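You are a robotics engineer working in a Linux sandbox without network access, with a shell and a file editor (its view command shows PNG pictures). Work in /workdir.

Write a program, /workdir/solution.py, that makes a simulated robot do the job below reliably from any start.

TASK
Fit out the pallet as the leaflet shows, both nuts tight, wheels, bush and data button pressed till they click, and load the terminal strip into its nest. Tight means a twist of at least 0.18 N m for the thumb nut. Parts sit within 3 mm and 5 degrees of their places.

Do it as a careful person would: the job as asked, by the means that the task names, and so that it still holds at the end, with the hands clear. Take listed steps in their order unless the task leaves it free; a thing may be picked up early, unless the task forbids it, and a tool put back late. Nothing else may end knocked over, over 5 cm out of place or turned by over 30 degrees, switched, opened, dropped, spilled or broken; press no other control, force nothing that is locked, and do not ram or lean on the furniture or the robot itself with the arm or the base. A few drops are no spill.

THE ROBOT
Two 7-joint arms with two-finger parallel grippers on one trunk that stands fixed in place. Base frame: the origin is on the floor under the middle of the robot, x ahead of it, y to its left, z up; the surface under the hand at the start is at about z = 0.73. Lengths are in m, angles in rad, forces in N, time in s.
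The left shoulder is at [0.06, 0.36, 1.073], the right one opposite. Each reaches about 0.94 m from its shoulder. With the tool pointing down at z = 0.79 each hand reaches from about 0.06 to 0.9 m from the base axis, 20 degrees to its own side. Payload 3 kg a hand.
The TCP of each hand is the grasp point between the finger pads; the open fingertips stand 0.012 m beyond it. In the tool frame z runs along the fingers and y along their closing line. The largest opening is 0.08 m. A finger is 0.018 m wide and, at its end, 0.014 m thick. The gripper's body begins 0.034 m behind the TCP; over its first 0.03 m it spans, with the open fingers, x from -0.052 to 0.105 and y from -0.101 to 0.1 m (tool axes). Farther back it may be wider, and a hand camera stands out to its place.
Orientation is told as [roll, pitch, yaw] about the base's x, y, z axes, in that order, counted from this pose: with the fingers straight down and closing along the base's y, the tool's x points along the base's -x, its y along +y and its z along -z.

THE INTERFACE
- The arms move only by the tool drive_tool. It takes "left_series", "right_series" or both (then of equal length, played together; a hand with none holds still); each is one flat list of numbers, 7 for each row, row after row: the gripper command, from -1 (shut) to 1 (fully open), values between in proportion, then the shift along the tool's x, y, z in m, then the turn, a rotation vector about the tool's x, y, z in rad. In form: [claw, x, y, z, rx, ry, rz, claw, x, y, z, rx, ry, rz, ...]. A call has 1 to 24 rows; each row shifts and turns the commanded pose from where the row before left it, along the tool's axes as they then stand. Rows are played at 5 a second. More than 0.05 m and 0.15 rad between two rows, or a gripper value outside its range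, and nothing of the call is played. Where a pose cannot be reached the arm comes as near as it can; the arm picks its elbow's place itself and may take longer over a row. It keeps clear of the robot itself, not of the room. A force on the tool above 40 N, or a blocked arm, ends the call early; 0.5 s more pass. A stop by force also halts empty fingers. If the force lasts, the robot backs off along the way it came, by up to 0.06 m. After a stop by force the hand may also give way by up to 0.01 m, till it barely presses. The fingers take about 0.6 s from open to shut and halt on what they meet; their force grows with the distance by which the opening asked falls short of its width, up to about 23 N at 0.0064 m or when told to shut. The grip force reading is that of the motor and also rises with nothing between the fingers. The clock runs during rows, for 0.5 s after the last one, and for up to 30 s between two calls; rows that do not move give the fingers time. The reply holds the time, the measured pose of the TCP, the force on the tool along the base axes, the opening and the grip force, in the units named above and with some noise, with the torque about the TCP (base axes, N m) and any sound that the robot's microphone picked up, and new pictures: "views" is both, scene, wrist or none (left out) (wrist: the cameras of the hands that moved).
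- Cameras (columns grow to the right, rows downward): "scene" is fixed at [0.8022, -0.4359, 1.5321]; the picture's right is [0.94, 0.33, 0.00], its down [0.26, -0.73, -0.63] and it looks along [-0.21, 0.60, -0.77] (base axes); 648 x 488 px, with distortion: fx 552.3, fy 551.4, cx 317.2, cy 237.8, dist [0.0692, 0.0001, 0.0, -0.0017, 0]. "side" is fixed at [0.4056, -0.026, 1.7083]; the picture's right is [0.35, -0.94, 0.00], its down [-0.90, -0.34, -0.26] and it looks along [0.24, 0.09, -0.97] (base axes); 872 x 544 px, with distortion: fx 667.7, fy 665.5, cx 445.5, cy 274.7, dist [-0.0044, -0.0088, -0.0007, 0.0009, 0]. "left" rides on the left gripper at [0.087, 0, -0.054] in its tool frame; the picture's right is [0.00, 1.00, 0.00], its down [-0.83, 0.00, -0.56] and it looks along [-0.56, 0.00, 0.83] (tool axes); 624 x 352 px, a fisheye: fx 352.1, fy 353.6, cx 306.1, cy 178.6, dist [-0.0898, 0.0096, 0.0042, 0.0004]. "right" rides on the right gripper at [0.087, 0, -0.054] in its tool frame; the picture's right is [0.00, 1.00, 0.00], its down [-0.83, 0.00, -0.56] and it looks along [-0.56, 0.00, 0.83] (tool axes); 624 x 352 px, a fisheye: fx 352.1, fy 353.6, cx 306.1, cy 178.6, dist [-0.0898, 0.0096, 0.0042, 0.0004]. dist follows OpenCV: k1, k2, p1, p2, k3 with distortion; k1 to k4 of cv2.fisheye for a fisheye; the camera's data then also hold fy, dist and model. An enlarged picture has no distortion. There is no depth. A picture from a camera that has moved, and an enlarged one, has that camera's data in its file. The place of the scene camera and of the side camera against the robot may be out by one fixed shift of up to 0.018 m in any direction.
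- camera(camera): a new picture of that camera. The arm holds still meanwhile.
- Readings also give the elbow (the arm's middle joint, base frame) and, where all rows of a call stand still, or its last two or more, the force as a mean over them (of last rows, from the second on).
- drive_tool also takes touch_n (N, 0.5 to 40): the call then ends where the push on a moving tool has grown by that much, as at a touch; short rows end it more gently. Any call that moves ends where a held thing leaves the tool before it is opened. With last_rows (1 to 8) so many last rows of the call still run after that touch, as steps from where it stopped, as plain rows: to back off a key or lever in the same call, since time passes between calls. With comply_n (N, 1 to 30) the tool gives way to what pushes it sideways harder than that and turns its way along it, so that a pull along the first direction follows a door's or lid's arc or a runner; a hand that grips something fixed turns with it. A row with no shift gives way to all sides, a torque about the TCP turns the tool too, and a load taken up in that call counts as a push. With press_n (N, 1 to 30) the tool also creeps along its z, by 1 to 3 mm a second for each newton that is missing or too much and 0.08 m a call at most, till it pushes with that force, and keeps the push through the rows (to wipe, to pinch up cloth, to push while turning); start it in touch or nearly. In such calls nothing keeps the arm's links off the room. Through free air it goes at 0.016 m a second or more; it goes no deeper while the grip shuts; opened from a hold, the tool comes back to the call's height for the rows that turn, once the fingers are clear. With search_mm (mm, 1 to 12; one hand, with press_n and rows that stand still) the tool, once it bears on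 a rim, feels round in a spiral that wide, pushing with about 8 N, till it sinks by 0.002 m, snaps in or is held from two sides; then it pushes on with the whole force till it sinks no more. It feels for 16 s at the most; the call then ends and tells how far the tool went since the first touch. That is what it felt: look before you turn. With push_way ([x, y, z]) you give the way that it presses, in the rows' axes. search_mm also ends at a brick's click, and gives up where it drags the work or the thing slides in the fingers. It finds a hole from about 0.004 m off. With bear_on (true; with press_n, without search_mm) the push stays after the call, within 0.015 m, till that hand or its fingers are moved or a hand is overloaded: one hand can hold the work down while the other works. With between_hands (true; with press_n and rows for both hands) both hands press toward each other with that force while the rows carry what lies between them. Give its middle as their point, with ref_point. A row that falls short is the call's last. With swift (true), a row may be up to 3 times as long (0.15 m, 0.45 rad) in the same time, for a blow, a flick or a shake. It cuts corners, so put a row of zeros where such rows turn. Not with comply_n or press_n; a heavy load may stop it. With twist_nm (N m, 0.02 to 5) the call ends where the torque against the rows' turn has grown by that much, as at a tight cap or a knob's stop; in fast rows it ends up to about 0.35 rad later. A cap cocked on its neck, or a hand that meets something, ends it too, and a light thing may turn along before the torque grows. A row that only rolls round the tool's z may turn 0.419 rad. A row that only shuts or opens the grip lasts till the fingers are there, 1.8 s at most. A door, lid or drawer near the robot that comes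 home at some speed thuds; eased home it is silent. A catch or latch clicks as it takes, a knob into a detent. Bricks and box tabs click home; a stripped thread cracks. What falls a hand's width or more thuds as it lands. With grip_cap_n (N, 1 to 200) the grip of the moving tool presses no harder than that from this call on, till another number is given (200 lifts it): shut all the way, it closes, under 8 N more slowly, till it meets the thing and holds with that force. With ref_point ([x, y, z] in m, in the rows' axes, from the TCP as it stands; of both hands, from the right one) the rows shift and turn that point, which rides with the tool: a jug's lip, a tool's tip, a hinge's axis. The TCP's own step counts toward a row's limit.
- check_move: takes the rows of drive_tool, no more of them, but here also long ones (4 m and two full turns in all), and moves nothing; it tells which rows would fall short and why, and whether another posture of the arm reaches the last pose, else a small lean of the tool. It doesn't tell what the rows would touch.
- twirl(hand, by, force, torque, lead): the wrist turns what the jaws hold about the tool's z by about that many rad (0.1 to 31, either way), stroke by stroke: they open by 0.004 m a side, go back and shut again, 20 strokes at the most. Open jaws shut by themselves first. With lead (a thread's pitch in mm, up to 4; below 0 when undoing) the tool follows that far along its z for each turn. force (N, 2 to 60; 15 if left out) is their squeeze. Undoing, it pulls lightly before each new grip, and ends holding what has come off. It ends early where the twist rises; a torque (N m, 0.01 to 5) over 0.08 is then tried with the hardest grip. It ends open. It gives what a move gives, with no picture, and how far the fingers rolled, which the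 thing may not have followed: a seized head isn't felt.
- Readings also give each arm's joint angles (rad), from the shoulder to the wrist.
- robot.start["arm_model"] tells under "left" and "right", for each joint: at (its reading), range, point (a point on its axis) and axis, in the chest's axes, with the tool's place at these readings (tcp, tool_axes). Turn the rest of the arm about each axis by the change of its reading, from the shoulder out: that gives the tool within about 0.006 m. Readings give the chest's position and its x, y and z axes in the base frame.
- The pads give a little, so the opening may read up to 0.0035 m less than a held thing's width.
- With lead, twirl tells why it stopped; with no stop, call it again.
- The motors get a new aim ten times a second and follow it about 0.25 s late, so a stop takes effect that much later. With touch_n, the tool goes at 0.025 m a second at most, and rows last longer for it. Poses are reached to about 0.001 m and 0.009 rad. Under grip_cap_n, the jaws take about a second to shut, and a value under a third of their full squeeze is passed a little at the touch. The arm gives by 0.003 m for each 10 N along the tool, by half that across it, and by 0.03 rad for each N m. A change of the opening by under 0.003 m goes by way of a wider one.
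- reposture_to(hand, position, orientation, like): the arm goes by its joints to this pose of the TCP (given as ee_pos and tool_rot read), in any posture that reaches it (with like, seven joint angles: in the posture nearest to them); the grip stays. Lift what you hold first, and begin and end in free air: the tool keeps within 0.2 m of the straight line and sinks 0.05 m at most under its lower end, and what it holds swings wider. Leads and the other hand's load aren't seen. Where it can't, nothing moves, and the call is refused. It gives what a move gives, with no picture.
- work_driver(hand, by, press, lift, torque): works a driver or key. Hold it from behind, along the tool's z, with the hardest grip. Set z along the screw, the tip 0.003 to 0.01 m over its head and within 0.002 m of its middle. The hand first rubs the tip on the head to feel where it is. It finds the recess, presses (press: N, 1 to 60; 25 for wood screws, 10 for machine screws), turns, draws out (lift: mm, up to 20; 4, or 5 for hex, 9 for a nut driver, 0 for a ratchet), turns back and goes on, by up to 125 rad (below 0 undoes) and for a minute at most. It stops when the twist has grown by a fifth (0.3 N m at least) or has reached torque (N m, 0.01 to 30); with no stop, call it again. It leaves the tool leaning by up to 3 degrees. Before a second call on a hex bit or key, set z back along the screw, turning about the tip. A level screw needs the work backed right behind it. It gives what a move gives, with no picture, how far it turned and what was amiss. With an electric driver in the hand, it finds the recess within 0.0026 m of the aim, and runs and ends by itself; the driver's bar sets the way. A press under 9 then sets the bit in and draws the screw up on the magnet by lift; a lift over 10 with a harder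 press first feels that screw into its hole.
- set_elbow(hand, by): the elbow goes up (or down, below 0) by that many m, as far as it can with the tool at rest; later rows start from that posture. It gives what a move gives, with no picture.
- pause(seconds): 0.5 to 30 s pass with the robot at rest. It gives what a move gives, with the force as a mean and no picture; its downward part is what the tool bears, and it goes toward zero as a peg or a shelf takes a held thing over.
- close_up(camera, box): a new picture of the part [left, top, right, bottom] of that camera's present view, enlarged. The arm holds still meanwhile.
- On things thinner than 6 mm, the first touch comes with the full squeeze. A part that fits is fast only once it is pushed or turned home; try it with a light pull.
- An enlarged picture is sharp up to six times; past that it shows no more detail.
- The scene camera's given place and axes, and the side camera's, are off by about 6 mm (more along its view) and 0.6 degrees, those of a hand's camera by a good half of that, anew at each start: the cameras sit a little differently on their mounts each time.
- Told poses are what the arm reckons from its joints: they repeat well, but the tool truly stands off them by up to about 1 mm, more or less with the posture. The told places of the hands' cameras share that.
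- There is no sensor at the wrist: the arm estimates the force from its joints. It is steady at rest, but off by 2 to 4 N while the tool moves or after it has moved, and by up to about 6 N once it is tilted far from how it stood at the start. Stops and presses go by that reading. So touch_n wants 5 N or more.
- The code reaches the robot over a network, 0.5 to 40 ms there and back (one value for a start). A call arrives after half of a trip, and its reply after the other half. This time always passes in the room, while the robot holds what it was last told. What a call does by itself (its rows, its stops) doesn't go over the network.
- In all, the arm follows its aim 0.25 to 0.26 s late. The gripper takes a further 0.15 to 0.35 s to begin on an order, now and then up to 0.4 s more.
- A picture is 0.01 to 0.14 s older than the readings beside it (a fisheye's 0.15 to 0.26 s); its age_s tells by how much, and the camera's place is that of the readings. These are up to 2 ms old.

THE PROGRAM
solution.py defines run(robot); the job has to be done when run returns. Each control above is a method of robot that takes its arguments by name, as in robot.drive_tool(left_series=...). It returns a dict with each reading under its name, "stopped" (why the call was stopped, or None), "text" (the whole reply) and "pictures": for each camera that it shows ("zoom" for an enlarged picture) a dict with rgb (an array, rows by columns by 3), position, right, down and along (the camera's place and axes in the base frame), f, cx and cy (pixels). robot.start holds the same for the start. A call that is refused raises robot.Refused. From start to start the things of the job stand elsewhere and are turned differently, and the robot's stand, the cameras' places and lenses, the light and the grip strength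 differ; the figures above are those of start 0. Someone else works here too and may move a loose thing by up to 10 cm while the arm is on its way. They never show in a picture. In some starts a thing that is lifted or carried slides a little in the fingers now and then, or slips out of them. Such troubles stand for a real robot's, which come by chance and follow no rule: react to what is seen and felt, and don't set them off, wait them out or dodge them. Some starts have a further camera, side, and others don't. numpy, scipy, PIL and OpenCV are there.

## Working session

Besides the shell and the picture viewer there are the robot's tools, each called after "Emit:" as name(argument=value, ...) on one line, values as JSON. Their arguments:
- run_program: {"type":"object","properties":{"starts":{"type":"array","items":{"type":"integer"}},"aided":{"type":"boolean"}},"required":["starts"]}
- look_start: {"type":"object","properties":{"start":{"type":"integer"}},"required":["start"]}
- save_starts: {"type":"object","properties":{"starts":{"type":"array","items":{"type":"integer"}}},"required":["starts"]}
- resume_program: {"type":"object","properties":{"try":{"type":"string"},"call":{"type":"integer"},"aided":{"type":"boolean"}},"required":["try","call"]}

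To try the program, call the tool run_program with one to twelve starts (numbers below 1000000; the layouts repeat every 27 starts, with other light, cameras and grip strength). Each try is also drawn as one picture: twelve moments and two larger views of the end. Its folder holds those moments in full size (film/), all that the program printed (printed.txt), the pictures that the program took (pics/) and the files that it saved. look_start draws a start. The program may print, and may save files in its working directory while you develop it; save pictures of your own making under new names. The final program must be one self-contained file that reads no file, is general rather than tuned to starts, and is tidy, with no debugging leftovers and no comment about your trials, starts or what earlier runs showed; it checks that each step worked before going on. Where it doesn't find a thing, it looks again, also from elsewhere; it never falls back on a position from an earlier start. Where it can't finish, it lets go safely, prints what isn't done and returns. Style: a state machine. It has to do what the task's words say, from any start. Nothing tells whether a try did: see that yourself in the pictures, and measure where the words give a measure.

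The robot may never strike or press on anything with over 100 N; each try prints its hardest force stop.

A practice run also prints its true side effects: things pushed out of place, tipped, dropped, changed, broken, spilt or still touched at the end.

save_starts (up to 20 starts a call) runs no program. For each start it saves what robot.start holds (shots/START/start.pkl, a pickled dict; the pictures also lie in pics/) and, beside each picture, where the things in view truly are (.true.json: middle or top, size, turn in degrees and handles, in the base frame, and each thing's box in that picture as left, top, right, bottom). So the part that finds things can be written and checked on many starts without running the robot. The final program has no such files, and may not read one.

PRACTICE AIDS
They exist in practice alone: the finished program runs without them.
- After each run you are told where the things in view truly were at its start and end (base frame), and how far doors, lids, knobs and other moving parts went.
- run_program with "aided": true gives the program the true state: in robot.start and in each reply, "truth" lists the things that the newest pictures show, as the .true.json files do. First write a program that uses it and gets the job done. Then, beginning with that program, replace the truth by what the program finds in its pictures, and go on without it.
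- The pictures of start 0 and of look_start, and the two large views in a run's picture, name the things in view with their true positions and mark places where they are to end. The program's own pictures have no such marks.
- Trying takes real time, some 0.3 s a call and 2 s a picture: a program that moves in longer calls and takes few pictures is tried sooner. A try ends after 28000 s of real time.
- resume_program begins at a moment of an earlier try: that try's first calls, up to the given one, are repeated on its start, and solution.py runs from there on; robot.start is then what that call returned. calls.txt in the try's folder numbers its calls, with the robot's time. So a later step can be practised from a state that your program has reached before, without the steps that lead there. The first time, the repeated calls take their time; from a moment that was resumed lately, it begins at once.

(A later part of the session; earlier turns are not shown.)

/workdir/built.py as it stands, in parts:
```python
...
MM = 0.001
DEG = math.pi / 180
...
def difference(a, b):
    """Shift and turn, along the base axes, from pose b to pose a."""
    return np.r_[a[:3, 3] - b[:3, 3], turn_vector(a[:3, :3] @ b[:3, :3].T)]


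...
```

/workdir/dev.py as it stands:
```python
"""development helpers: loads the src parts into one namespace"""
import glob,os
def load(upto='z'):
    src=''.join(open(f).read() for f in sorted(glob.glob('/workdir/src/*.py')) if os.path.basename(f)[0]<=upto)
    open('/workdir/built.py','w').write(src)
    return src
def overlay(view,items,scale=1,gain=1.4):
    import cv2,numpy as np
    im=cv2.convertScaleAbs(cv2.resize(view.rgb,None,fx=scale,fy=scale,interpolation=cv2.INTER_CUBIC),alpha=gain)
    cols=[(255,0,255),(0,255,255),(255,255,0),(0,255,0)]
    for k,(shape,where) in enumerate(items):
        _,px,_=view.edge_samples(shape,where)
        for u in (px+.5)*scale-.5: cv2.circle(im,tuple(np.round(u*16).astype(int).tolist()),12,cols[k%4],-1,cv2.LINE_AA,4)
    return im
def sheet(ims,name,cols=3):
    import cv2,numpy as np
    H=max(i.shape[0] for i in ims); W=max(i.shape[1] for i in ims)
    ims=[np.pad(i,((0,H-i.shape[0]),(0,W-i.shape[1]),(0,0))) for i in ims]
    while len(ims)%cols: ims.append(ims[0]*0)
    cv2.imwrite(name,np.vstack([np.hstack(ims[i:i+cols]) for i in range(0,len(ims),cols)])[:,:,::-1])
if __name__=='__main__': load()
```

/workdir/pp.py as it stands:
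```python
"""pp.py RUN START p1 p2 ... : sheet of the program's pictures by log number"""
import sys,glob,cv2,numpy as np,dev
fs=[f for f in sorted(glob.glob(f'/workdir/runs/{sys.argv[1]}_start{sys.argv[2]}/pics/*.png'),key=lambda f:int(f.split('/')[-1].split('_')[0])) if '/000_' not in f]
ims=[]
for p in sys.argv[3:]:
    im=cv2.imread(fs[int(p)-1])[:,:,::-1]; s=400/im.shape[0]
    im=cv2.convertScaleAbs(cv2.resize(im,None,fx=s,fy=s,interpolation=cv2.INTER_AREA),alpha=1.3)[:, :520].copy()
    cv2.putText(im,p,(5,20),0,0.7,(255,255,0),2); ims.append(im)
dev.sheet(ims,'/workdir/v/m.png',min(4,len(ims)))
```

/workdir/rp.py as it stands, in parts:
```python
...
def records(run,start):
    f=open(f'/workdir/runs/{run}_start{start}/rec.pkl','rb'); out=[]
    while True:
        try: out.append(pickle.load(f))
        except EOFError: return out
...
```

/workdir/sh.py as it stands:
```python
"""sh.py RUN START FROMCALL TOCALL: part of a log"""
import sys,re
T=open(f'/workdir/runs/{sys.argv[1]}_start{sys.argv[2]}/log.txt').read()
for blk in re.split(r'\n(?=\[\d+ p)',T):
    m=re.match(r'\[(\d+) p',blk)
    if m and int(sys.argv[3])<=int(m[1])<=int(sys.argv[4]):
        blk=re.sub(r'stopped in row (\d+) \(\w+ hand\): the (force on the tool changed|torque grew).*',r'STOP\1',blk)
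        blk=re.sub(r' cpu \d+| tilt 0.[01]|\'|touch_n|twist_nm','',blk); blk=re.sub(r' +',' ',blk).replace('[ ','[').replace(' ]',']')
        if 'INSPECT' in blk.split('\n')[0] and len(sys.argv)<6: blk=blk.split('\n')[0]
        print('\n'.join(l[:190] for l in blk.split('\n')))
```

Emit:
run_program(starts=[332,333,334,335,336,337,338,339,340,341,342,343], aided=true)

```text
start 332: the program ran to its end; ended at 1100 s after 696 calls; force stops 0; side effects: none; picture: runs/036_start332/film.png
truly, at the start (base frame, m): steel dowel middle [0.68, 0.145, 0.758], turned -90.0 degrees; steel dowel middle [0.745, 0.145, 0.758], turned -90.0 degrees; nest block middle [0.836, 0.336, 0.746], turned -75.0 degrees; sensor flag middle [0.75, -0.13, 0.757], turned -90.0 degrees; terminal strip middle [0.699, -0.31, 0.746], turned 142.0 degrees; corner wheel middle [0.639, 0.118, 0.746], turned 10.0 degrees; corner wheel middle [0.628, 0.186, 0.746], turned 93.0 degrees; corner wheel middle [0.611, 0.246, 0.741], turned 78.0 degrees; corner wheel middle [0.851, 0.207, 0.746], turned 126.0 degrees; thumb nut middle [0.778, -0.16, 0.747], turned -90.0 degrees; thumb nut middle [0.809, -0.309, 0.742], turned -51.0 degrees; index bush middle [0.609, -0.022, 0.74], turned 160.0 degrees; data button middle [0.682, 0.003, 0.75], turned 44.0 degrees; blue hose plug middle [0.732, -0.424, 0.747], turned -112.0 degrees; red hose plug middle [0.777, -0.424, 0.747], turned -112.0 degrees; pallet kit board middle [0.75, 0.01, 0.741], turned -90.0 degrees
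truly, at the end (base frame, m): steel dowel middle [0.777, -0.021, 0.766], turned -95.0 degrees; steel dowel middle [0.778, 0.039, 0.766], turned -78.0 degrees; nest block middle [0.76, 0.01, 0.766], turned -91.0 degrees; sensor flag middle [0.709, 0.035, 0.765], turned -91.0 degrees; terminal strip middle [0.753, 0.01, 0.776], turned -91.0 degrees; corner wheel middle [0.706, 0.079, 0.766], turned -22.0 degrees; corner wheel middle [0.814, 0.077, 0.766], turned 47.0 degrees; corner wheel middle [0.703, -0.059, 0.766], turned 73.0 degrees; corner wheel middle [0.811, -0.061, 0.766], turned -109.0 degrees; thumb nut middle [0.757, -0.053, 0.781], turned -93.0 degrees; thumb nut middle [0.76, 0.071, 0.781], turned 39.0 degrees; index bush middle [0.709, -0.016, 0.76], turned 144.0 degrees; data button middle [0.808, 0.008, 0.759], turned 43.0 degrees; blue hose plug middle [0.732, -0.424, 0.747], turned -112.0 degrees
CARRY: dropped on purpose
CARRY: dropped on purpose
CARRY: dropped on purpose
The pallet is fitted out.
t 1100 calls 696 mishaps 3 cpu 127 MB 265 elbow y 0.40

start 333: the program ran to its end; ended at 191 s after 142 calls; force stops 0; side effects: none; picture: runs/036_start333/film.png
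truly, at the start (base frame, m): steel dowel middle [0.68, 0.245, 0.758], turned -90.0 degrees; steel dowel middle [0.745, 0.245, 0.758], turned -90.0 degrees; nest block middle [0.885, 0.383, 0.747], turned -1.0 degrees; sensor flag middle [0.75, -0.03, 0.757], turned -90.0 degrees; terminal strip middle [0.625, 0.097, 0.748], turned -178.0 degrees; corner wheel middle [0.694, 0.427, 0.742], turned -8.0 degrees; corner wheel middle [0.623, 0.185, 0.746], turned 162.0 degrees; corner wheel middle [0.763, 0.495, 0.736], turned -142.0 degrees; corner wheel middle [0.617, 0.476, 0.736], turned -88.0 degrees; thumb nut middle [0.635, -0.178, 0.747], turned 29.0 degrees; thumb nut middle [0.828, -0.064, 0.747], turned -4.0 degrees; index bush middle [0.704, -0.235, 0.74], turned -27.0 degrees; data button middle [0.669, -0.023, 0.75], turned -107.0 degrees; blue hose plug middle [0.732, -0.324, 0.747], turned -112.0 degrees; red hose plug middle [0.777, -0.324, 0.747], turned -112.0 degrees; pallet kit board middle [0.75, 0.11, 0.741], turned -90.0 degrees
truly, at the end (base frame, m): steel dowel middle [0.719, 0.231, 0.744], turned -98.0 degrees; steel dowel middle [0.789, 0.139, 0.766], turned -92.0 degrees; nest block middle [0.885, 0.383, 0.747], turned -1.0 degrees; sensor flag middle [0.75, -0.03, 0.757], turned -90.0 degrees; terminal strip middle [0.625, 0.097, 0.748], turned -178.0 degrees; corner wheel middle [0.694, 0.427, 0.742], turned -8.0 degrees; corner wheel middle [0.623, 0.185, 0.746], turned 162.0 degrees; corner wheel middle [0.763, 0.495, 0.736], turned -142.0 degrees; corner wheel middle [0.617, 0.476, 0.736], turned -88.0 degrees; thumb nut middle [0.635, -0.178, 0.747], turned 28.0 degrees; thumb nut middle [0.828, -0.064, 0.747], turned -4.0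 degrees; index bush middle [0.704, -0.235, 0.74], turned -27.0 degrees; data button middle [0.669, -0.023, 0.75], turned -107.0 degrees; blue hose plug middle [0.732, -0.324, 0.747], turned -112.0 degrees
CARRY: the dowel has swung too far in the fingers
CARRY: the dowel has swung too far in the fingers
CARRY: the dowel has swung too far in the fingers
CARRY: the dowel has swung too far in the fingers
CARRY: the dowel has swung too far in the fingers
Not done: dowel, nest, thumb nut, thumb nut, wheel, wheel, wheel, wheel, data button, bush, flag, terminal strip
t 191 calls 142 mishaps 5 cpu 22 MB 212 elbow y 0.39

start 334: the program ran to its end; ended at 718 s after 449 calls; force stops 0; side effects: none; picture: runs/036_start334/film.png
truly, at the start (base frame, m): steel dowel middle [0.63, 0.145, 0.758], turned -90.0 degrees; steel dowel middle [0.695, 0.145, 0.758], turned -90.0 degrees; nest block middle [0.8, 0.285, 0.748], turned 175.0 degrees; sensor flag middle [0.7, -0.13, 0.757], turned -90.0 degrees; terminal strip middle [0.674, -0.333, 0.738], turned -175.0 degrees; corner wheel middle [0.653, 0.232, 0.746], turned -173.0 degrees; corner wheel middle [0.641, 0.182, 0.746], turned -117.0 degrees; corner wheel middle [0.58, 0.239, 0.746], turned 115.0 degrees; corner wheel middle [0.6, 0.055, 0.746], turned 118.0 degrees; thumb nut middle [0.586, -0.256, 0.747], turned -127.0 degrees; thumb nut middle [0.797, -0.156, 0.747], turned -91.0 degrees; index bush middle [0.59, -0.026, 0.75], turned -77.0 degrees; data button middle [0.772, -0.322, 0.74], turned 180.0 degrees; blue hose plug middle [0.682, -0.424, 0.747], turned -112.0 degrees; red hose plug middle [0.727, -0.424, 0.747], turned -112.0 degrees; pallet kit board middle [0.7, 0.01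, 0.741], turned -90.0 degrees
truly, at the end (base frame, m): steel dowel middle [0.758, -0.021, 0.766], turned -97.0 degrees; steel dowel middle [0.759, 0.039, 0.766], turned -99.0 degrees; nest block middle [0.741, 0.009, 0.766], turned -90.0 degrees; sensor flag middle [0.7, -0.13, 0.757], turned -90.0 degrees; terminal strip middle [0.674, -0.333, 0.738], turned -175.0 degrees; corner wheel middle [0.794, 0.078, 0.766], turned -127.0 degrees; corner wheel middle [0.793, -0.06, 0.766], turned -147.0 degrees; corner wheel middle [0.685, -0.06, 0.766], turned 145.0 degrees; corner wheel middle [0.686, 0.078, 0.766], turned 73.0 degrees; thumb nut middle [0.739, -0.053, 0.781], turned -157.0 degrees; thumb nut middle [0.74, 0.071, 0.781], turned -124.0 degrees; index bush middle [0.602, -0.131, 0.75], turned -151.0 degrees; data button middle [0.789, 0.009, 0.759], turned -180.0 degrees; blue hose plug middle [0.682, -0.424, 0.747], turned -112.0 degrees; red hose plug middle [0.727, -0.424, 0.747], turned -112.0 degrees; pallet kit board middle [0.7, 0.01, 0.741], turned -90.0 degrees
CARRY: dropped on purpose
CARRY: dropped on purpose
APPROACH: the bush is not where it was
CARRY: dropped on purpose
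INSPECT: the right arm was out of reach
FIND_KIT: the right arm was out of reach
INSPECT: the right arm was out of reach
FIND_KIT: the right arm was out of reach
INSPECT: the right arm was out of reach
FINISH: the right arm was out of reach
FINISH: the right arm was out of reach
FINISH: the right arm was out of reach
FINISH: the right arm was out of reach
FINISH: the right arm was out of reach
FINISH: the right arm was out of reach
FINISH: the right arm was out of reach
FINISH: the right arm was out of reach
FINISH: the right arm was out of reach
Not done: bush, flag, terminal strip
t 718 calls 449 mishaps 18 cpu 86 MB 238 elbow y 0.39

start 335: the program ran to its end; ended at 1073 s after 730 calls; force stops 1, the hardest at 40 N; side effects: none; picture: runs/036_start335/film.png
truly, at the start (base frame, m): steel dowel middle [0.63, 0.145, 0.758], turned -90.0 degrees; steel dowel middle [0.695, 0.145, 0.758], turned -90.0 degrees; nest block middle [0.78, 0.215, 0.748], turned -90.0 degrees; sensor flag middle [0.7, -0.13, 0.757], turned -90.0 degrees; terminal strip middle [0.626, -0.214, 0.748], turned -99.0 degrees; corner wheel middle [0.689, 0.229, 0.746], turned 129.0 degrees; corner wheel middle [0.806, 0.377, 0.736], turned -161.0 degrees; corner wheel middle [0.695, 0.28, 0.746], turned -90.0 degrees; corner wheel middle [0.695, 0.364, 0.736], turned 18.0 degrees; thumb nut middle [0.635, -0.337, 0.738], turned 144.0 degrees; thumb nut middle [0.559, -0.053, 0.739], turned -23.0 degrees; index bush middle [0.614, 0.064, 0.75], turned -64.0 degrees; data button middle [0.761, -0.195, 0.75], turned 54.0 degrees; pallet plate middle [0.74, 0.01, 0.763], turned -90.0 degrees; pallet kit board middle [0.7, 0.01, 0.741], turned -90.0 degrees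; blue hose plug middle [0.682, -0.424, 0.747], turned -112.0 degrees
truly, at the end (base frame, m): steel dowel middle [0.759, -0.02, 0.766], turned -90.0 degrees; steel dowel middle [0.76, 0.032, 0.762], turned -155.0 degrees; nest block middle [0.78, 0.215, 0.748], turned -90.0 degrees; sensor flag middle [0.7, -0.13, 0.757], turned -90.0 degrees; terminal strip middle [0.626, -0.214, 0.748], turned -99.0 degrees; corner wheel middle [0.689, 0.229, 0.746], turned 129.0 degrees; corner wheel middle [0.806, 0.377, 0.736], turned -161.0 degrees; corner wheel middle [0.695, 0.28, 0.746], turned -90.0 degrees; corner wheel middle [0.695, 0.364, 0.736], turned 18.0 degrees; thumb nut middle [0.635, -0.337, 0.738], turned 144.0 degrees; thumb nut middle [0.559, -0.054, 0.739], turned -23.0 degrees; index bush middle [0.614, 0.064, 0.75], turned -65.0 degrees; data button middle [0.761, -0.195, 0.75], turned 54.0 degrees; blue hose plug middle [0.682, -0.424, 0.747], turned -112.0 degrees; red hose plug middle [0.727, -0.424, 0.747], turned -112.0 degrees
CARRY: dropped on purpose
APPROACH: the dowel is not where it was
APPROACH: the looks at the dowel do not agree
APPROACH: the dowel is not where it was
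DRAG: the left arm was stopped in row 3 (left hand): the force on the tool passed its limit at 40 N (the readings are from after the stop); the commanded pose is now the measured one
APPROACH: the dowel is not where it was
APPROACH: the looks at the dowel do not agree
Not done: dowel, nest, thumb nut, thumb nut, wheel, wheel, wheel, wheel, data button, bush, flag, terminal strip
t 1073 calls 730 mishaps 7 cpu 465 MB 255 elbow y 0.41

start 336: the program ran to its end; ended at 677 s after 437 calls; force stops 0; side effects: none; picture: runs/036_start336/film.png
truly, at the start (base frame, m): steel dowel middle [0.63, 0.145, 0.758], turned -90.0 degrees; steel dowel middle [0.695, 0.145, 0.758], turned -90.0 degrees; nest block middle [0.78, 0.215, 0.748], turned -90.0 degrees; sensor flag middle [0.7, -0.13, 0.757], turned -90.0 degrees; terminal strip middle [0.81, -0.251, 0.748], turned -9.0 degrees; corner wheel middle [0.573, 0.27, 0.746], turned 171.0 degrees; corner wheel middle [0.646, 0.048, 0.746], turned 163.0 degrees; corner wheel middle [0.673, 0.404, 0.736], turned -2.0 degrees; corner wheel middle [0.733, 0.389, 0.736], turned -135.0 degrees; thumb nut middle [0.555, -0.19, 0.738], turned 97.0 degrees; thumb nut middle [0.561, -0.132, 0.741], turned -100.0 degrees; index bush middle [0.625, -0.267, 0.75], turned -16.0 degrees; data button middle [0.766, -0.141, 0.75], turned -9.0 degrees; blue hose plug middle [0.682, -0.424, 0.747], turned -112.0 degrees; pallet plate middle [0.74, 0.01, 0.763], turned -90.0 degrees; pallet kit board middle [0.7, 0.01, 0.741], turned -90.0 degrees
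truly, at the end (base frame, m): steel dowel middle [0.758, -0.02, 0.766], turned -82.0 degrees; steel dowel middle [0.758, 0.04, 0.766], turned -87.0 degrees; nest block middle [0.739, 0.01, 0.766], turned -90.0 degrees; sensor flag middle [0.689, 0.034, 0.765], turned -90.0 degrees; terminal strip middle [0.732, 0.01, 0.776], turned 91.0 degrees; corner wheel middle [0.685, -0.059, 0.766], turned 169.0 degrees; corner wheel middle [0.793, -0.059, 0.766], turned 163.0 degrees; corner wheel middle [0.686, 0.079, 0.766], turned -17.0 degrees; corner wheel middle [0.794, 0.079, 0.766], turned -120.0 degrees; thumb nut middle [0.739, -0.052, 0.781], turned 56.0 degrees; thumb nut middle [0.74, 0.072, 0.781], turned -119.0 degrees; index bush middle [0.69, -0.016, 0.76], turned -1.0 degrees; data button middle [0.789, 0.01, 0.759], turned -39.0 degrees; blue hose plug middle [0.682, -0.424, 0.747], turned -112.0 degrees; red hose plug middle [0.727, -0.424, 0.747], turned -112.0 degrees
CARRY: dropped on purpose
The pallet is fitted out.
t 677 calls 437 mishaps 1 cpu 70 MB 231 elbow y 0.40

start 337: the program ran to its end; ended at 760 s after 501 calls; force stops 0; side effects: none; picture: runs/036_start337/film.png
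truly, at the start (base frame, m): steel dowel middle [0.63, 0.195, 0.758], turned -90.0 degrees; steel dowel middle [0.695, 0.195, 0.758], turned -90.0 degrees; nest block middle [0.799, 0.374, 0.748], turned 71.0 degrees; sensor flag middle [0.7, -0.08, 0.757], turned -90.0 degrees; terminal strip middle [0.827, -0.195, 0.748], turned 174.0 degrees; corner wheel middle [0.624, 0.248, 0.746], turned -142.0 degrees; corner wheel middle [0.576, 0.025, 0.746], turned -29.0 degrees; corner wheel middle [0.693, 0.237, 0.746], turned 116.0 degrees; corner wheel middle [0.637, 0.149, 0.746], turned 130.0 degrees; thumb nut middle [0.663, -0.229, 0.747], turned -120.0 degrees; thumb nut middle [0.561, -0.046, 0.739], turned 179.0 degrees; index bush middle [0.782, -0.268, 0.74], turned 47.0 degrees; data button middle [0.547, -0.147, 0.74], turned -20.0 degrees; blue hose plug middle [0.682, -0.374, 0.747], turned -112.0 degrees; red hose plug middle [0.727, -0.374, 0.747], turned -112.0 degrees; pallet plate middle [0.74, 0.06, 0.763], turned -90.0 degrees
truly, at the end (base frame, m): steel dowel middle [0.759, 0.089, 0.766], turned -148.0 degrees; steel dowel middle [0.758, 0.029, 0.766], turned -89.0 degrees; nest block middle [0.74, 0.06, 0.766], turned -90.0 degrees; sensor flag middle [0.69, 0.083, 0.765], turned -90.0 degrees; terminal strip middle [0.733, 0.06, 0.776], turned -90.0 degrees; corner wheel middle [0.686, 0.129, 0.766], turned 171.0 degrees; corner wheel middle [0.685, -0.009, 0.766], turned 1.0 degrees; corner wheel middle [0.793, -0.01, 0.766], turned 131.0 degrees; corner wheel middle [0.794, 0.128, 0.766], turned 146.0 degrees; thumb nut middle [0.739, -0.003, 0.781], turned -137.0 degrees; thumb nut middle [0.74, 0.121, 0.781], turned 143.0 degrees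; index bush middle [0.69, 0.034, 0.76], turned 57.0 degrees; data button middle [0.789, 0.059, 0.759], turned -21.0 degrees; blue hose plug middle [0.682, -0.374, 0.747], turned -112.0 degrees; red hose plug middle [0.727, -0.374, 0.747], turned -112.0 degrees
CARRY: dropped on purpose
CARRY: dropped on purpose
CARRY: dropped on purpose
CARRY: dropped on purpose
The pallet is fitted out.
t 760 calls 501 mishaps 4 cpu 103 MB 240 elbow y 0.40

start 338: the program ran to its end; ended at 671 s after 430 calls; force stops 0; side effects: none; picture: runs/036_start338/film.png
truly, at the start (base frame, m): steel dowel middle [0.63, 0.145, 0.758], turned -90.0 degrees; steel dowel middle [0.695, 0.145, 0.758], turned -90.0 degrees; nest block middle [0.78, 0.215, 0.748], turned -90.0 degrees; sensor flag middle [0.7, -0.13, 0.757], turned -90.0 degrees; terminal strip middle [0.573, 0.034, 0.748], turned 61.0 degrees; corner wheel middle [0.653, 0.391, 0.736], turned 58.0 degrees; corner wheel middle [0.585, 0.162, 0.746], turned 70.0 degrees; corner wheel middle [0.7, 0.312, 0.746], turned 149.0 degrees; corner wheel middle [0.69, 0.181, 0.746], turned -90.0 degrees; thumb nut middle [0.617, -0.278, 0.747], turned 78.0 degrees; thumb nut middle [0.691, -0.221, 0.747], turned -164.0 degrees; index bush middle [0.841, -0.236, 0.74], turned 61.0 degrees; data button middle [0.594, -0.129, 0.75], turned -169.0 degrees; blue hose plug middle [0.682, -0.424, 0.747], turned -112.0 degrees; red hose plug middle [0.727, -0.424, 0.747], turned -112.0 degrees; pallet kit board middle [0.7, 0.01, 0.741], turned -90.0 degrees
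truly, at the end (base frame, m): steel dowel middle [0.758, -0.021, 0.766], turned -90.0 degrees; steel dowel middle [0.758, 0.039, 0.766], turned -89.0 degrees; nest block middle [0.74, 0.01, 0.766], turned -90.0 degrees; sensor flag middle [0.689, 0.034, 0.765], turned -90.0 degrees; terminal strip middle [0.733, 0.009, 0.776], turned 90.0 degrees; corner wheel middle [0.794, 0.078, 0.766], turned 58.0 degrees; corner wheel middle [0.793, -0.06, 0.766], turned 69.0 degrees; corner wheel middle [0.686, 0.078, 0.766], turned 104.0 degrees; corner wheel middle [0.685, -0.06, 0.766], turned -31.0 degrees; thumb nut middle [0.74, 0.071, 0.781], turned -6.0 degrees; thumb nut middle [0.739, -0.053, 0.781], turned 166.0 degrees; index bush middle [0.69, -0.017, 0.76], turned 44.0 degrees; data button middle [0.789, 0.009, 0.759], turned 160.0 degrees; blue hose plug middle [0.682, -0.424, 0.747], turned -112.0 degrees; red hose plug middle [0.727, -0.424, 0.747], turned -112.0 degrees
CARRY: dropped on purpose
CARRY: dropped on purpose
The pallet is fitted out.
t 672 calls 430 mishaps 2 cpu 90 MB 234 elbow y 0.38

start 339: the program ran to its end; ended at 1034 s after 651 calls; force stops 0; side effects: none; picture: runs/036_start339/film.png
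truly, at the start (base frame, m): steel dowel middle [0.68, 0.195, 0.758], turned -90.0 degrees; steel dowel middle [0.745, 0.195, 0.758], turned -90.0 degrees; nest block middle [0.83, 0.265, 0.748], turned -90.0 degrees; sensor flag middle [0.75, -0.08, 0.757], turned -90.0 degrees; terminal strip middle [0.825, -0.095, 0.748], turned 122.0 degrees; corner wheel middle [0.65, 0.343, 0.746], turned -24.0 degrees; corner wheel middle [0.727, 0.321, 0.746], turned -171.0 degrees; corner wheel middle [0.597, 0.334, 0.736], turned -88.0 degrees; corner wheel middle [0.632, 0.213, 0.746], turned -133.0 degrees; thumb nut middle [0.627, 0.098, 0.747], turned 89.0 degrees; thumb nut middle [0.602, -0.163, 0.738], turned 151.0 degrees; index bush middle [0.799, -0.226, 0.75], turned -93.0 degrees; data button middle [0.683, -0.227, 0.75], turned 80.0 degrees; blue hose plug middle [0.732, -0.374, 0.747], turned -112.0 degrees; pallet kit board middle [0.75, 0.06, 0.741], turned -90.0 degrees; red hose plug middle [0.777, -0.374, 0.747], turned -112.0 degrees
truly, at the end (base frame, m): steel dowel middle [0.768, 0.031, 0.766], turned -94.0 degrees; steel dowel middle [0.768, 0.091, 0.766], turned -106.0 degrees; nest block middle [0.75, 0.062, 0.766], turned -90.0 degrees; sensor flag middle [0.699, 0.085, 0.765], turned -90.0 degrees; terminal strip middle [0.743, 0.061, 0.776], turned 90.0 degrees; corner wheel middle [0.804, 0.129, 0.766], turned -27.0 degrees; corner wheel middle [0.695, -0.008, 0.766], turned 159.0 degrees; corner wheel middle [0.696, 0.13, 0.766], turned -103.0 degrees; corner wheel middle [0.803, -0.009, 0.766], turned -60.0 degrees; thumb nut middle [0.749, -0.001, 0.781], turned 46.0 degrees; thumb nut middle [0.75, 0.123, 0.781], turned 102.0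 degrees; index bush middle [0.7, 0.035, 0.76], turned -78.0 degrees; data button middle [0.798, 0.06, 0.759], turned 109.0 degrees; blue hose plug middle [0.732, -0.374, 0.747], turned -112.0 degrees
CARRY: dropped on purpose
APPROACH: the thumb nut is not where it was
CARRY: dropped on purpose
CARRY: dropped on purpose
The pallet is fitted out.
t 1034 calls 651 mishaps 4 cpu 144 MB 226 elbow y 0.40

start 340: the program ran to its end; ended at 1329 s after 846 calls; force stops 0; side effects: none; picture: runs/036_start340/film.png
truly, at the start (base frame, m): steel dowel middle [0.68, 0.195, 0.758], turned -90.0 degrees; steel dowel middle [0.745, 0.195, 0.758], turned -90.0 degrees; nest block middle [0.83, 0.265, 0.748], turned -90.0 degrees; sensor flag middle [0.75, -0.08, 0.757], turned -90.0 degrees; terminal strip middle [0.724, -0.28, 0.738], turned -2.0 degrees; corner wheel middle [0.613, 0.262, 0.742], turned -52.0 degrees; corner wheel middle [0.731, 0.405, 0.736], turned 65.0 degrees; corner wheel middle [0.604, 0.339, 0.736], turned -31.0 degrees; corner wheel middle [0.683, 0.473, 0.736], turned 169.0 degrees; thumb nut middle [0.64, -0.089, 0.747], turned 101.0 degrees; thumb nut middle [0.612, 0.108, 0.742], turned 56.0 degrees; index bush middle [0.873, -0.219, 0.75], turned 126.0 degrees; data button middle [0.594, -0.192, 0.74], turned -85.0 degrees; blue hose plug middle [0.732, -0.374, 0.747], turned -112.0 degrees; red hose plug middle [0.777, -0.374, 0.747], turned -112.0 degrees; pallet kit board middle [0.75, 0.06, 0.741], turned -90.0 degrees
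truly, at the end (base frame, m): steel dowel middle [0.765, 0.029, 0.766], turned -115.0 degrees; steel dowel middle [0.766, 0.09, 0.766], turned -87.0 degrees; nest block middle [0.747, 0.059, 0.766], turned -91.0 degrees; sensor flag middle [0.75, -0.08, 0.757], turned -90.0 degrees; terminal strip middle [0.724, -0.28, 0.738], turned -2.0 degrees; corner wheel middle [0.692, -0.008, 0.766], turned -16.0 degrees; corner wheel middle [0.8, -0.01, 0.766], turned 109.0 degrees; corner wheel middle [0.802, 0.128, 0.766], turned -32.0 degrees; corner wheel middle [0.694, 0.13, 0.766], turned 167.0 degrees; thumb nut middle [0.748, 0.122, 0.781], turned 43.0 degrees; thumb nut middle [0.746, -0.002, 0.781], turned -63.0 degrees; index bush middle [0.873, -0.219, 0.75], turned 126.0 degrees; data button middle [0.882, 0.051, 0.755], turned -125.0 degrees; blue hose plug middle [0.732, -0.374, 0.747], turned -112.0 degrees
CARRY: dropped on purpose
CARRY: dropped on purpose
CARRY: dropped on purpose
SEARCH: not found: data button
SEARCH: not found: data button
SEARCH: not found: data button
SEARCH: not found: data button
SEARCH: not found: data button
Not done: data button, bush, flag, terminal strip
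t 1329 calls 846 mishaps 8 cpu 134 MB 245 elbow y 0.40

start 341: the program ran to its end; ended at 660 s after 424 calls; force stops 0; side effects: none; picture: runs/036_start341/film.png
truly, at the start (base frame, m): steel dowel middle [0.63, 0.145, 0.758], turned -90.0 degrees; steel dowel middle [0.695, 0.145, 0.758], turned -90.0 degrees; nest block middle [0.608, 0.015, 0.748], turned -74.0 degrees; sensor flag middle [0.7, -0.13, 0.757], turned -90.0 degrees; terminal strip middle [0.579, -0.288, 0.748], turned -173.0 degrees; corner wheel middle [0.884, 0.335, 0.736], turned -126.0 degrees; corner wheel middle [0.733, 0.409, 0.736], turned 169.0 degrees; corner wheel middle [0.799, 0.202, 0.746], turned -12.0 degrees; corner wheel middle [0.668, 0.384, 0.736], turned 162.0 degrees; thumb nut middle [0.572, -0.14, 0.747], turned 164.0 degrees; thumb nut middle [0.572, -0.205, 0.747], turned -149.0 degrees; index bush middle [0.73, -0.181, 0.75], turned -100.0 degrees; data button middle [0.783, -0.177, 0.75], turned -109.0 degrees; blue hose plug middle [0.682, -0.424, 0.747], turned -112.0 degrees; red hose plug middle [0.727, -0.424, 0.747], turned -112.0 degrees; pallet kit board middle [0.7, 0.01, 0.741], turned -90.0 degrees
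truly, at the end (base frame, m): steel dowel middle [0.758, -0.02, 0.766], turned -93.0 degrees; steel dowel middle [0.758, 0.04, 0.766], turned -105.0 degrees; nest block middle [0.74, 0.01, 0.766], turned -90.0 degrees; sensor flag middle [0.69, 0.034, 0.765], turned -90.0 degrees; terminal strip middle [0.733, 0.01, 0.776], turned -90.0 degrees; corner wheel middle [0.793, -0.06, 0.766], turned -142.0 degrees; corner wheel middle [0.685, -0.059, 0.766], turned 168.0 degrees; corner wheel middle [0.686, 0.079, 0.766], turned -13.0 degrees; corner wheel middle [0.794, 0.078, 0.766], turned 147.0 degrees; thumb nut middle [0.74, 0.072, 0.781], turned 175.0 degrees; thumb nut middle [0.739, -0.052, 0.781], turned 164.0 degrees; index bush middle [0.69, -0.016, 0.76], turned -115.0 degrees; data button middle [0.788, 0.009, 0.759], turned -109.0 degrees; blue hose plug middle [0.682, -0.424, 0.747], turned -112.0 degrees; red hose plug middle [0.727, -0.424, 0.747], turned -112.0 degrees
CARRY: dropped on purpose
CARRY: dropped on purpose
The pallet is fitted out.
t 660 calls 424 mishaps 2 cpu 85 MB 235 elbow y 0.39

start 342: the program ran to its end; ended at 1067 s after 696 calls; force stops 0; side effects: none; picture: runs/036_start342/film.png
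truly, at the start (base frame, m): steel dowel middle [0.68, 0.145, 0.758], turned -90.0 degrees; steel dowel middle [0.745, 0.145, 0.758], turned -90.0 degrees; nest block middle [0.85, 0.316, 0.748], turned 7.0 degrees; sensor flag middle [0.75, -0.13, 0.757], turned -90.0 degrees; terminal strip middle [0.763, -0.336, 0.738], turned -173.0 degrees; corner wheel middle [0.621, 0.145, 0.746], turned 110.0 degrees; corner wheel middle [0.728, 0.374, 0.736], turned 142.0 degrees; corner wheel middle [0.672, 0.109, 0.746], turned -119.0 degrees; corner wheel middle [0.63, 0.205, 0.746], turned -103.0 degrees; thumb nut middle [0.787, -0.279, 0.747], turned -71.0 degrees; thumb nut middle [0.708, -0.226, 0.747], turned -99.0 degrees; index bush middle [0.676, -0.053, 0.75], turned 116.0 degrees; data button middle [0.651, 0.053, 0.75], turned -142.0 degrees; blue hose plug middle [0.732, -0.424, 0.747], turned -112.0 degrees; red hose plug middle [0.777, -0.424, 0.747], turned -112.0 degrees; pallet kit board middle [0.75, 0.01, 0.741], turned -90.0 degrees
truly, at the end (base frame, m): steel dowel middle [0.779, -0.021, 0.766], turned -126.0 degrees; steel dowel middle [0.779, 0.04, 0.766], turned 124.0 degrees; nest block middle [0.761, 0.01, 0.766], turned -90.0 degrees; sensor flag middle [0.711, 0.033, 0.765], turned -89.0 degrees; terminal strip middle [0.754, 0.01, 0.776], turned -90.0 degrees; corner wheel middle [0.707, -0.06, 0.766], turned 94.0 degrees; corner wheel middle [0.814, 0.078, 0.766], turned 139.0 degrees; corner wheel middle [0.706, 0.078, 0.766], turned -90.0 degrees; corner wheel middle [0.815, -0.06, 0.766], turned -118.0 degrees; thumb nut middle [0.76, 0.071, 0.781], turned -57.0 degrees; thumb nut middle [0.761, -0.053, 0.781], turned -157.0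 degrees; index bush middle [0.712, -0.017, 0.76], turned 116.0 degrees; data button middle [0.81, 0.009, 0.759], turned -169.0 degrees; blue hose plug middle [0.732, -0.424, 0.747], turned -112.0 degrees
CARRY: dropped on purpose
CHECK: the dowel does not show in its seat
CARRY: dropped on purpose
CARRY: dropped on purpose
APPROACH: the thumb nut is not where it was
The pallet is fitted out.
t 1067 calls 696 mishaps 5 cpu 169 MB 242 elbow y 0.40

start 343: the program ran to its end; ended at 917 s after 587 calls; force stops 0; side effects: none; picture: runs/036_start343/film.png
truly, at the start (base frame, m): steel dowel middle [0.63, 0.295, 0.758], turned -90.0 degrees; steel dowel middle [0.695, 0.295, 0.758], turned -90.0 degrees; nest block middle [0.807, 0.451, 0.748], turned 4.0 degrees; sensor flag middle [0.7, 0.02, 0.757], turned -90.0 degrees; terminal strip middle [0.58, 0.013, 0.748], turned 89.0 degrees; corner wheel middle [0.652, 0.456, 0.746], turned 76.0 degrees; corner wheel middle [0.583, 0.18, 0.746], turned -175.0 degrees; corner wheel middle [0.732, 0.343, 0.746], turned 112.0 degrees; corner wheel middle [0.617, 0.122, 0.746], turned 91.0 degrees; thumb nut middle [0.676, -0.107, 0.747], turned -178.0 degrees; thumb nut middle [0.611, 0.232, 0.747], turned -18.0 degrees; index bush middle [0.584, -0.057, 0.75], turned 27.0 degrees; data button middle [0.731, 0.002, 0.75], turned 155.0 degrees; blue hose plug middle [0.682, -0.274, 0.747], turned -112.0 degrees; red hose plug middle [0.727, -0.274, 0.747], turned -112.0 degrees; pallet kit board middle [0.7, 0.16, 0.741], turned -90.0 degrees
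truly, at the end (base frame, m): steel dowel middle [0.758, 0.13, 0.766], turned -91.0 degrees; steel dowel middle [0.758, 0.19, 0.766], turned -94.0 degrees; nest block middle [0.739, 0.16, 0.766], turned -91.0 degrees; sensor flag middle [0.689, 0.184, 0.765], turned -90.0 degrees; terminal strip middle [0.733, 0.16, 0.776], turned 90.0 degrees; corner wheel middle [0.685, 0.091, 0.766], turned 91.0 degrees; corner wheel middle [0.686, 0.229, 0.766], turned 169.0 degrees; corner wheel middle [0.793, 0.091, 0.766], turned -31.0 degrees; corner wheel middle [0.794, 0.229, 0.766], turned 105.0 degrees; thumb nut middle [0.739, 0.098, 0.781], turned 179.0 degrees; thumb nut middle [0.74, 0.222, 0.781], turned -20.0 degrees; index bush middle [0.69, 0.134, 0.76], turned 87.0 degrees; data button middle [0.788, 0.16, 0.759], turned -176.0 degrees; blue hose plug middle [0.682, -0.274, 0.747], turned -112.0 degrees; red hose plug middle [0.727, -0.274, 0.747], turned -112.0 degrees
CARRY: dropped on purpose
CARRY: dropped on purpose
The pallet is fitted out.
t 917 calls 587 mishaps 2 cpu 138 MB 274 elbow y 0.40
```

```bash
cd /workdir; python sh.py 036 333 0 150 | grep -v ELBOW | grep -A14 "^ dowel .* -> " | cut -c1-170 | sed -n 14,50p; grep -c . /dev/null; grep -l "belief flipped" runs/036*/log.txt
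```

```text
 p29 measure_seated: dowel 0.65 [-0. 0.1 -0.5] [-0.2 -0.1 -0.]
[99 p29] 138s CHOOSE
 dowel [678.2 245.7 758.] tilt 0.2 yaw -0.8 left -> (18.5, -30) cost 0.8 w 8.0 play 5 lean 0/0
[99 p29] 138s APPROACH
 p30 look_again: 0.79 [1.6 -0.1 -0.] [-0.3 0.3 0.]
[101 p30] 141s GRASP
 [103] l {: 9} [680.3 245.5 769.] F[0.4 2.7 1.7] Tz 0.11 op 18.2 
[105 p30] 146s CARRY
 p31 measure_held: [-1.3 0.8 -0.] [-0.7 -7.9 -0.] op 7.2 gf 31.7
 p32 measure_pallet: [770.9 110.2 756.9] yaw -1.4 0.96
 MISHAP the dowel has swung too far in the fingers
[109 p32] 150s RECOVER
[109 p32] 150s CARRY
 p33 measure_held: [-0.8 -0.1 -3.2] [0.6 -17.9 0.3] op 7.2 gf 32.2
 MISHAP the dowel has swung too far in the fingers
[112 p33] 155s RECOVER
[112 p33] 155s CARRY
--
 dowel [678.9 245.4 757.9] tilt 0.3 yaw -0.0 left -> (18.5, -30) cost 1.7 w 8.0 play 5 lean 0/0
[121 p36] 166s APPROACH
 p37 look_again: 0.81 [0.4 0. -0.] [0.2 0.1 -0.]
[123 p37] 167s GRASP
 [125] l {: 9} [679.6 245.6 769.9] F[0.2 3.5 -0.1] Tz 0.05 op 18.2 
[127 p37] 172s CARRY
 p38 measure_held: [-2.7 0.6 -2.7] [-0.2 -17.7 0.] op 7.2 gf 31.7
 p39 measure_pallet: [770.9 110.2 756.9] yaw -1.4 0.99
 MISHAP the dowel has swung too far in the fingers
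[131 p39] 176s RECOVER
[131 p39] 176s CARRY
 p40 measure_held: [0. 0.2 -0.1] [0.2 -7.2 0.1] op 7.2 gf 32.3
 MISHAP the dowel has swung too far in the fingers
[134 p40] 180s GIVE_UP
 [135] l {: 6} [680.2 244.4 781.1] F[0.7 2.2 0.5] Tz 0.05 op 7.2 STOP5
0
runs/036_start332/log.txt
runs/036_start339/log.txt
```

```bash
cd /workdir && python sh.py 036 333 109 121 | grep -v ELBOW | cut -c1-150 | tail -14; python pp.py 036 333 27 31 33 38; grep -h -A1 "s CARRY\|cpu [0-9]* CARRY" runs/03[2-6]_start*/log.txt | grep measure_held | python -c "
import sys,re,numpy as np
a=[]
for l in sys.stdin:
    m=re.findall(r'\[([^]]*)\]',l)
    if len(m)==2: a.append(float(m[1].split()[1]))
a=np.abs(a); print(len(a),[(t,int((a>t).sum())) for t in (3,5,7,10,15,25)])"
```

```text
[112 p33] 155s RECOVER
[112 p33] 155s CARRY
 p34 measure_held: [1.9 0.2 3.7] [0.3 23.2 0.1] op 7.2 gf 32.0
 MISHAP the dowel has swung too far in the fingers
[114 p34] 157s RECOVER
[114 p34] 157s CARRY
 p35 measure_held: [0.1 0.2 0.2] [0.1 -0.7 0.] op 7.2 gf 31.9
[116 p35] 159s SET_DOWN
 [118] l {: 6} [679.7 244. 769.2] F[1.1 3.1 -0.4] Tz 0.02 op 7.2 STOP7
 p36 look_again: 0.82 [-0.9 -0.1 -0.1] [-0.2 0.1 0.]
[121 p36] 166s CHOOSE
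 dowel [678.9 245.4 757.9] tilt 0.3 yaw -0.0 left -> (18.5, -30) cost 1.7 w 8.0 play 5 lean 0/0
[121 p36] 166s APPROACH
 p37 look_again: 0.81 [0.4 0. -0.] [0.2 0.1 -0.]
442 [(3, 21), (5, 14), (7, 11), (10, 6), (15, 4), (25, 1)]
```

View /workdir/v/m.png

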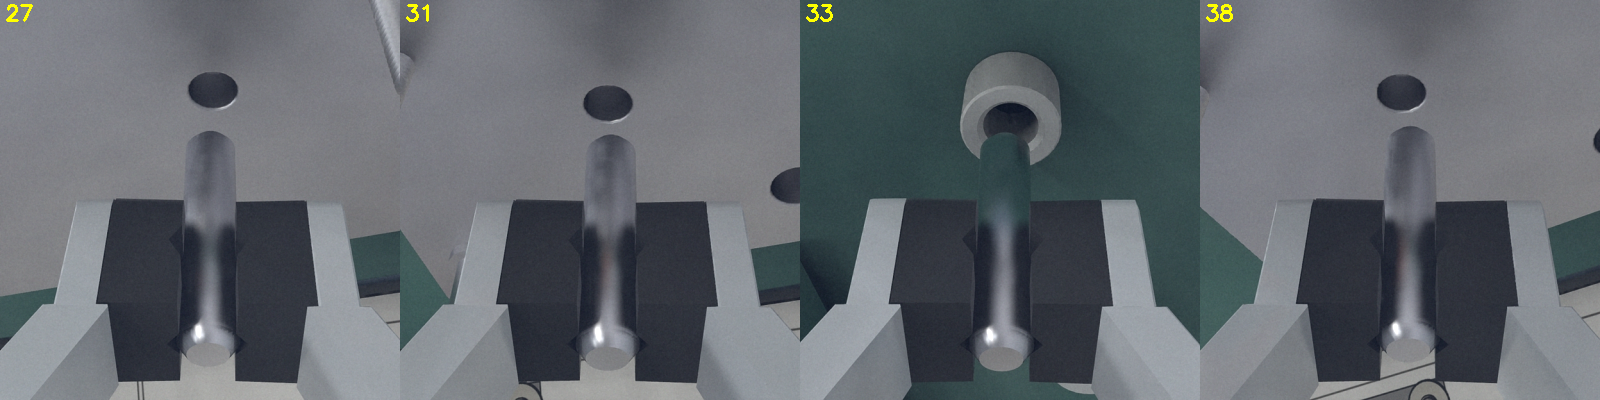

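```bash
cd /workdir && cat > t33.py <<'E'
"""all measure_held records: those with a large change"""
from rp import *
import os
out=[]
for d in sorted(glob.glob('runs/0[23]*_start*')):
    if not os.path.exists(d+'/rec.pkl') or int(d[5:8])<24: continue
    run,s=d[5:8],int(d.split('start')[1])
    try: R=records(run,s)
    except Exception: continue
    for i,(name,snap,args,res) in enumerate(R):
        if name!='measure_held' or res is None: continue
        kn,held,new=args[1][1],args[2][1],res[1]
        out.append((run,s,snap['pics']+1,kn,held,new,snap))
pickle.dump(out,open('held.pkl','wb'))
from collections import Counter
print(Counter(o[3] for o in out))
for run,s,p,kn,held,new,snap in out:
    if new is None: print(run,s,p,kn,'None'); continue
    d=difference(new,held)
    if abs(d[4])>4*DEG or abs(d[2])>2*MM: print(run,s,p,kn,d[:3]*1e3,f'{d[4]/DEG:.0f}')
E
OMP_NUM_THREADS=1 python t33.py | paste - - | column -t -s$'\t' | cut -c1-150
```

```text
bash: column: command not found
```

```bash
cd /workdir && OMP_NUM_THREADS=1 python t33.py | sed 's/  */ /g' | paste - - - | cut -c1-190
```

```text
Counter({'wheel': 238, 'dowel': 143, 'thumb nut': 108, 'bush': 62, 'terminal strip': 55, 'data button': 53, 'nest': 51, 'flag': 49})	026 13 39 thumb nut [-2.6 0.3 2.1] -0	026 16 91 bush [-3.
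026 16 93 bush [ 0.2 0.1 -1.5] -8	026 16 100 flag [ 0.3 -0.3 1.9] 5	026 18 34 dowel [-1.7 0.1 0.2] -11
026 20 32 dowel [ 0.6 -0.3 -2.2] 1	026 20 36 dowel [ 1.7 -0.4 -0.2] 12	026 20 38 dowel [-0.4 0.3 0.7] -7
026 21 51 thumb nut [-2.1 0.1 2.2] -1	026 22 27 dowel [ 0.7 0.2 -2.5] 6	026 22 31 dowel [ 0.1 -0.1 -0.1] 5
026 22 35 dowel [ 0.8 0.4 -2.9] 11	026 22 37 dowel [ 1.6 -0. -0. ] 6	026 22 41 nest [ 0. -0.2 6.2] -0
026 22 107 flag [-0.1 -0.1 -0.3] 5	026 23 50 thumb nut [-2.6 0.3 2.1] -1	026 24 51 thumb nut [-2.6 0.2 2. ] -1
026 24 102 flag [-0.5 0.3 -0.1] 4	026 25 90 terminal strip None	030 20 104 flag [ 0.8 -0.1 5.3] 1
030 23 81 bush [ 0.8 -0.1 -2. ] 2	031 14 65 thumb nut [-2.4 -0.2 2.3] -1	031 19 87 thumb nut [-2.1 -0.4 2.3] -0
031 19 135 flag [-0.3 0.1 2.6] 6	031 27 39 thumb nut [-2.8 0.2 2. ] -1	031 29 30 dowel [ 0.4 0.1 -2.7] 11
031 29 32 dowel [-0.1 -0.1 -0.1] 5	031 29 34 dowel [2.5 0.3 0.3] 7	031 29 152 flag [-0.7 0. -0.1] 5
031 32 72 thumb nut [-2.6 0.1 2.2] -1	031 32 78 thumb nut [-1.5 -0.5 2.5] -2	031 37 48 dowel [ 0.5 -0.1 -2.5] 6
031 37 97 thumb nut [-2.8 -0.4 2. ] -1	031 50 29 terminal strip [0.4 0.1 2.6] 0	031 50 33 dowel [-0.8 -1.1 2.6] -7
031 50 37 dowel [-0.3 -0.5 -0.3] 4	032 200 39 thumb nut [-2.5 0.5 2.1] -1	032 203 75 bush [-0.3 -0.1 -0.9] 10
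032 204 74 thumb nut [-2.8 0.2 2.1] -1	032 204 112 flag [-0.2 -0.2 0.3] -4	032 207 36 dowel [ 0.1 -0.5 -2.4] 2
032 207 48 thumb nut [-2.4 -0.2 2.1] -2	032 208 28 dowel [-1.2 0.4 2.4] 0	032 208 40 thumb nut [ 0.7 -0.1 3.2] 2
032 208 46 thumb nut [-2.5 -0.1 2.1] -1	032 208 76 flag [-0.2 -0.1 -0.1] 4	032 212 64 wheel [0.7 0.2 4.1] 2
034 301 51 dowel [-0.9 0.9 4.9] 3	034 301 116 data button [ 2.3 -0.2 2.5] -0	034 302 130 flag [ 0.4 -0.8 2.5] 7
034 303 40 thumb nut [-2.5 -0. 2.1] -1	034 303 46 thumb nut [-2.7 -0. 2.1] -1	034 303 96 terminal strip [-0.3 -0.2 -0.3] 6
034 303 99 terminal strip [3.1 0. 3.8] 6	034 304 89 thumb nut [-2.7 -0.1 4.8] -0	034 304 95 thumb nut [-2.5 0.2 2.3] -1
034 305 76 thumb nut [-2.8 0.4 2.2] -1	034 307 33 dowel [ 0.3 0.1 -2.7] 11	034 307 35 dowel [ 1.9 -0. 0.2] 7
034 314 76 thumb nut [-2.7 -0.1 2.1] -1	034 314 82 thumb nut [-2.7 0.2 2. ] -1	034 317 93 dowel [ 0.2 -0.9 0.1] -5
035 320 81 thumb nut [-3. 0.2 2.1] -1	035 321 44 thumb nut [-1.6 -0.3 2. ] -5	035 321 75 wheel [ 1.2 -0.1 0.2] 9
035 322 303 flag [-6.5 0. 8.1] -36	035 322 304 flag None	035 322 308 flag [-1.5 -0.8 -0.1] -6
035 322 310 flag [-3. -0.1 -0.6] -9	035 322 314 terminal strip [ 1.2 0.6 -2.2] 0	035 323 88 flag [-0.3 -0. -0. ] 4
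035 324 90 dowel [0.3 0. 0.2] -6	035 324 104 thumb nut [-2.8 -0. 2.1] -1	035 325 50 thumb nut [-2.4 0.6 2.1] -1
035 326 97 thumb nut [-2.2 0.2 2.3] -1	035 329 34 dowel [ 0.5 -0.1 -2.6] 11	035 329 36 dowel [-0. 0.1 -0. ] 5
035 329 38 dowel [ 1.4 -0.3 2.4] 1	035 329 90 thumb nut [-2.6 -0. 2.1] -1	035 329 129 wheel [ 0.1 -0.5 0.8] -7
035 329 159 bush [-1.1 -0.2 -0.3] -5	035 331 50 thumb nut [-2.8 0.2 2. ] -1	035 331 155 flag [5.1 0.2 2.7] 20
036 332 64 thumb nut [-2.8 0.2 2.1] -1	036 333 31 dowel [-1.3 0.8 -0. ] -8	036 333 33 dowel [-0.8 -0.1 -3.2] -18
036 333 34 dowel [1.9 0.2 3.7] 23	036 333 38 dowel [-2.7 0.6 -2.7] -18	036 333 40 dowel [ 0. 0.2 -0.1] -7
036 338 56 thumb nut [-2.8 0. 2. ] -1	036 338 101 bush [ 0.2 0.8 -2.4] 2	036 341 76 thumb nut [-2.8 0.2 2. ] -1
036 342 57 dowel [-2.1 -0.3 -0.4] -5	036 343 58 thumb nut [-2.8 -0. 2. ] -1	036 343 132 flag [ 1.2 -0.2 -0.2] 5
```

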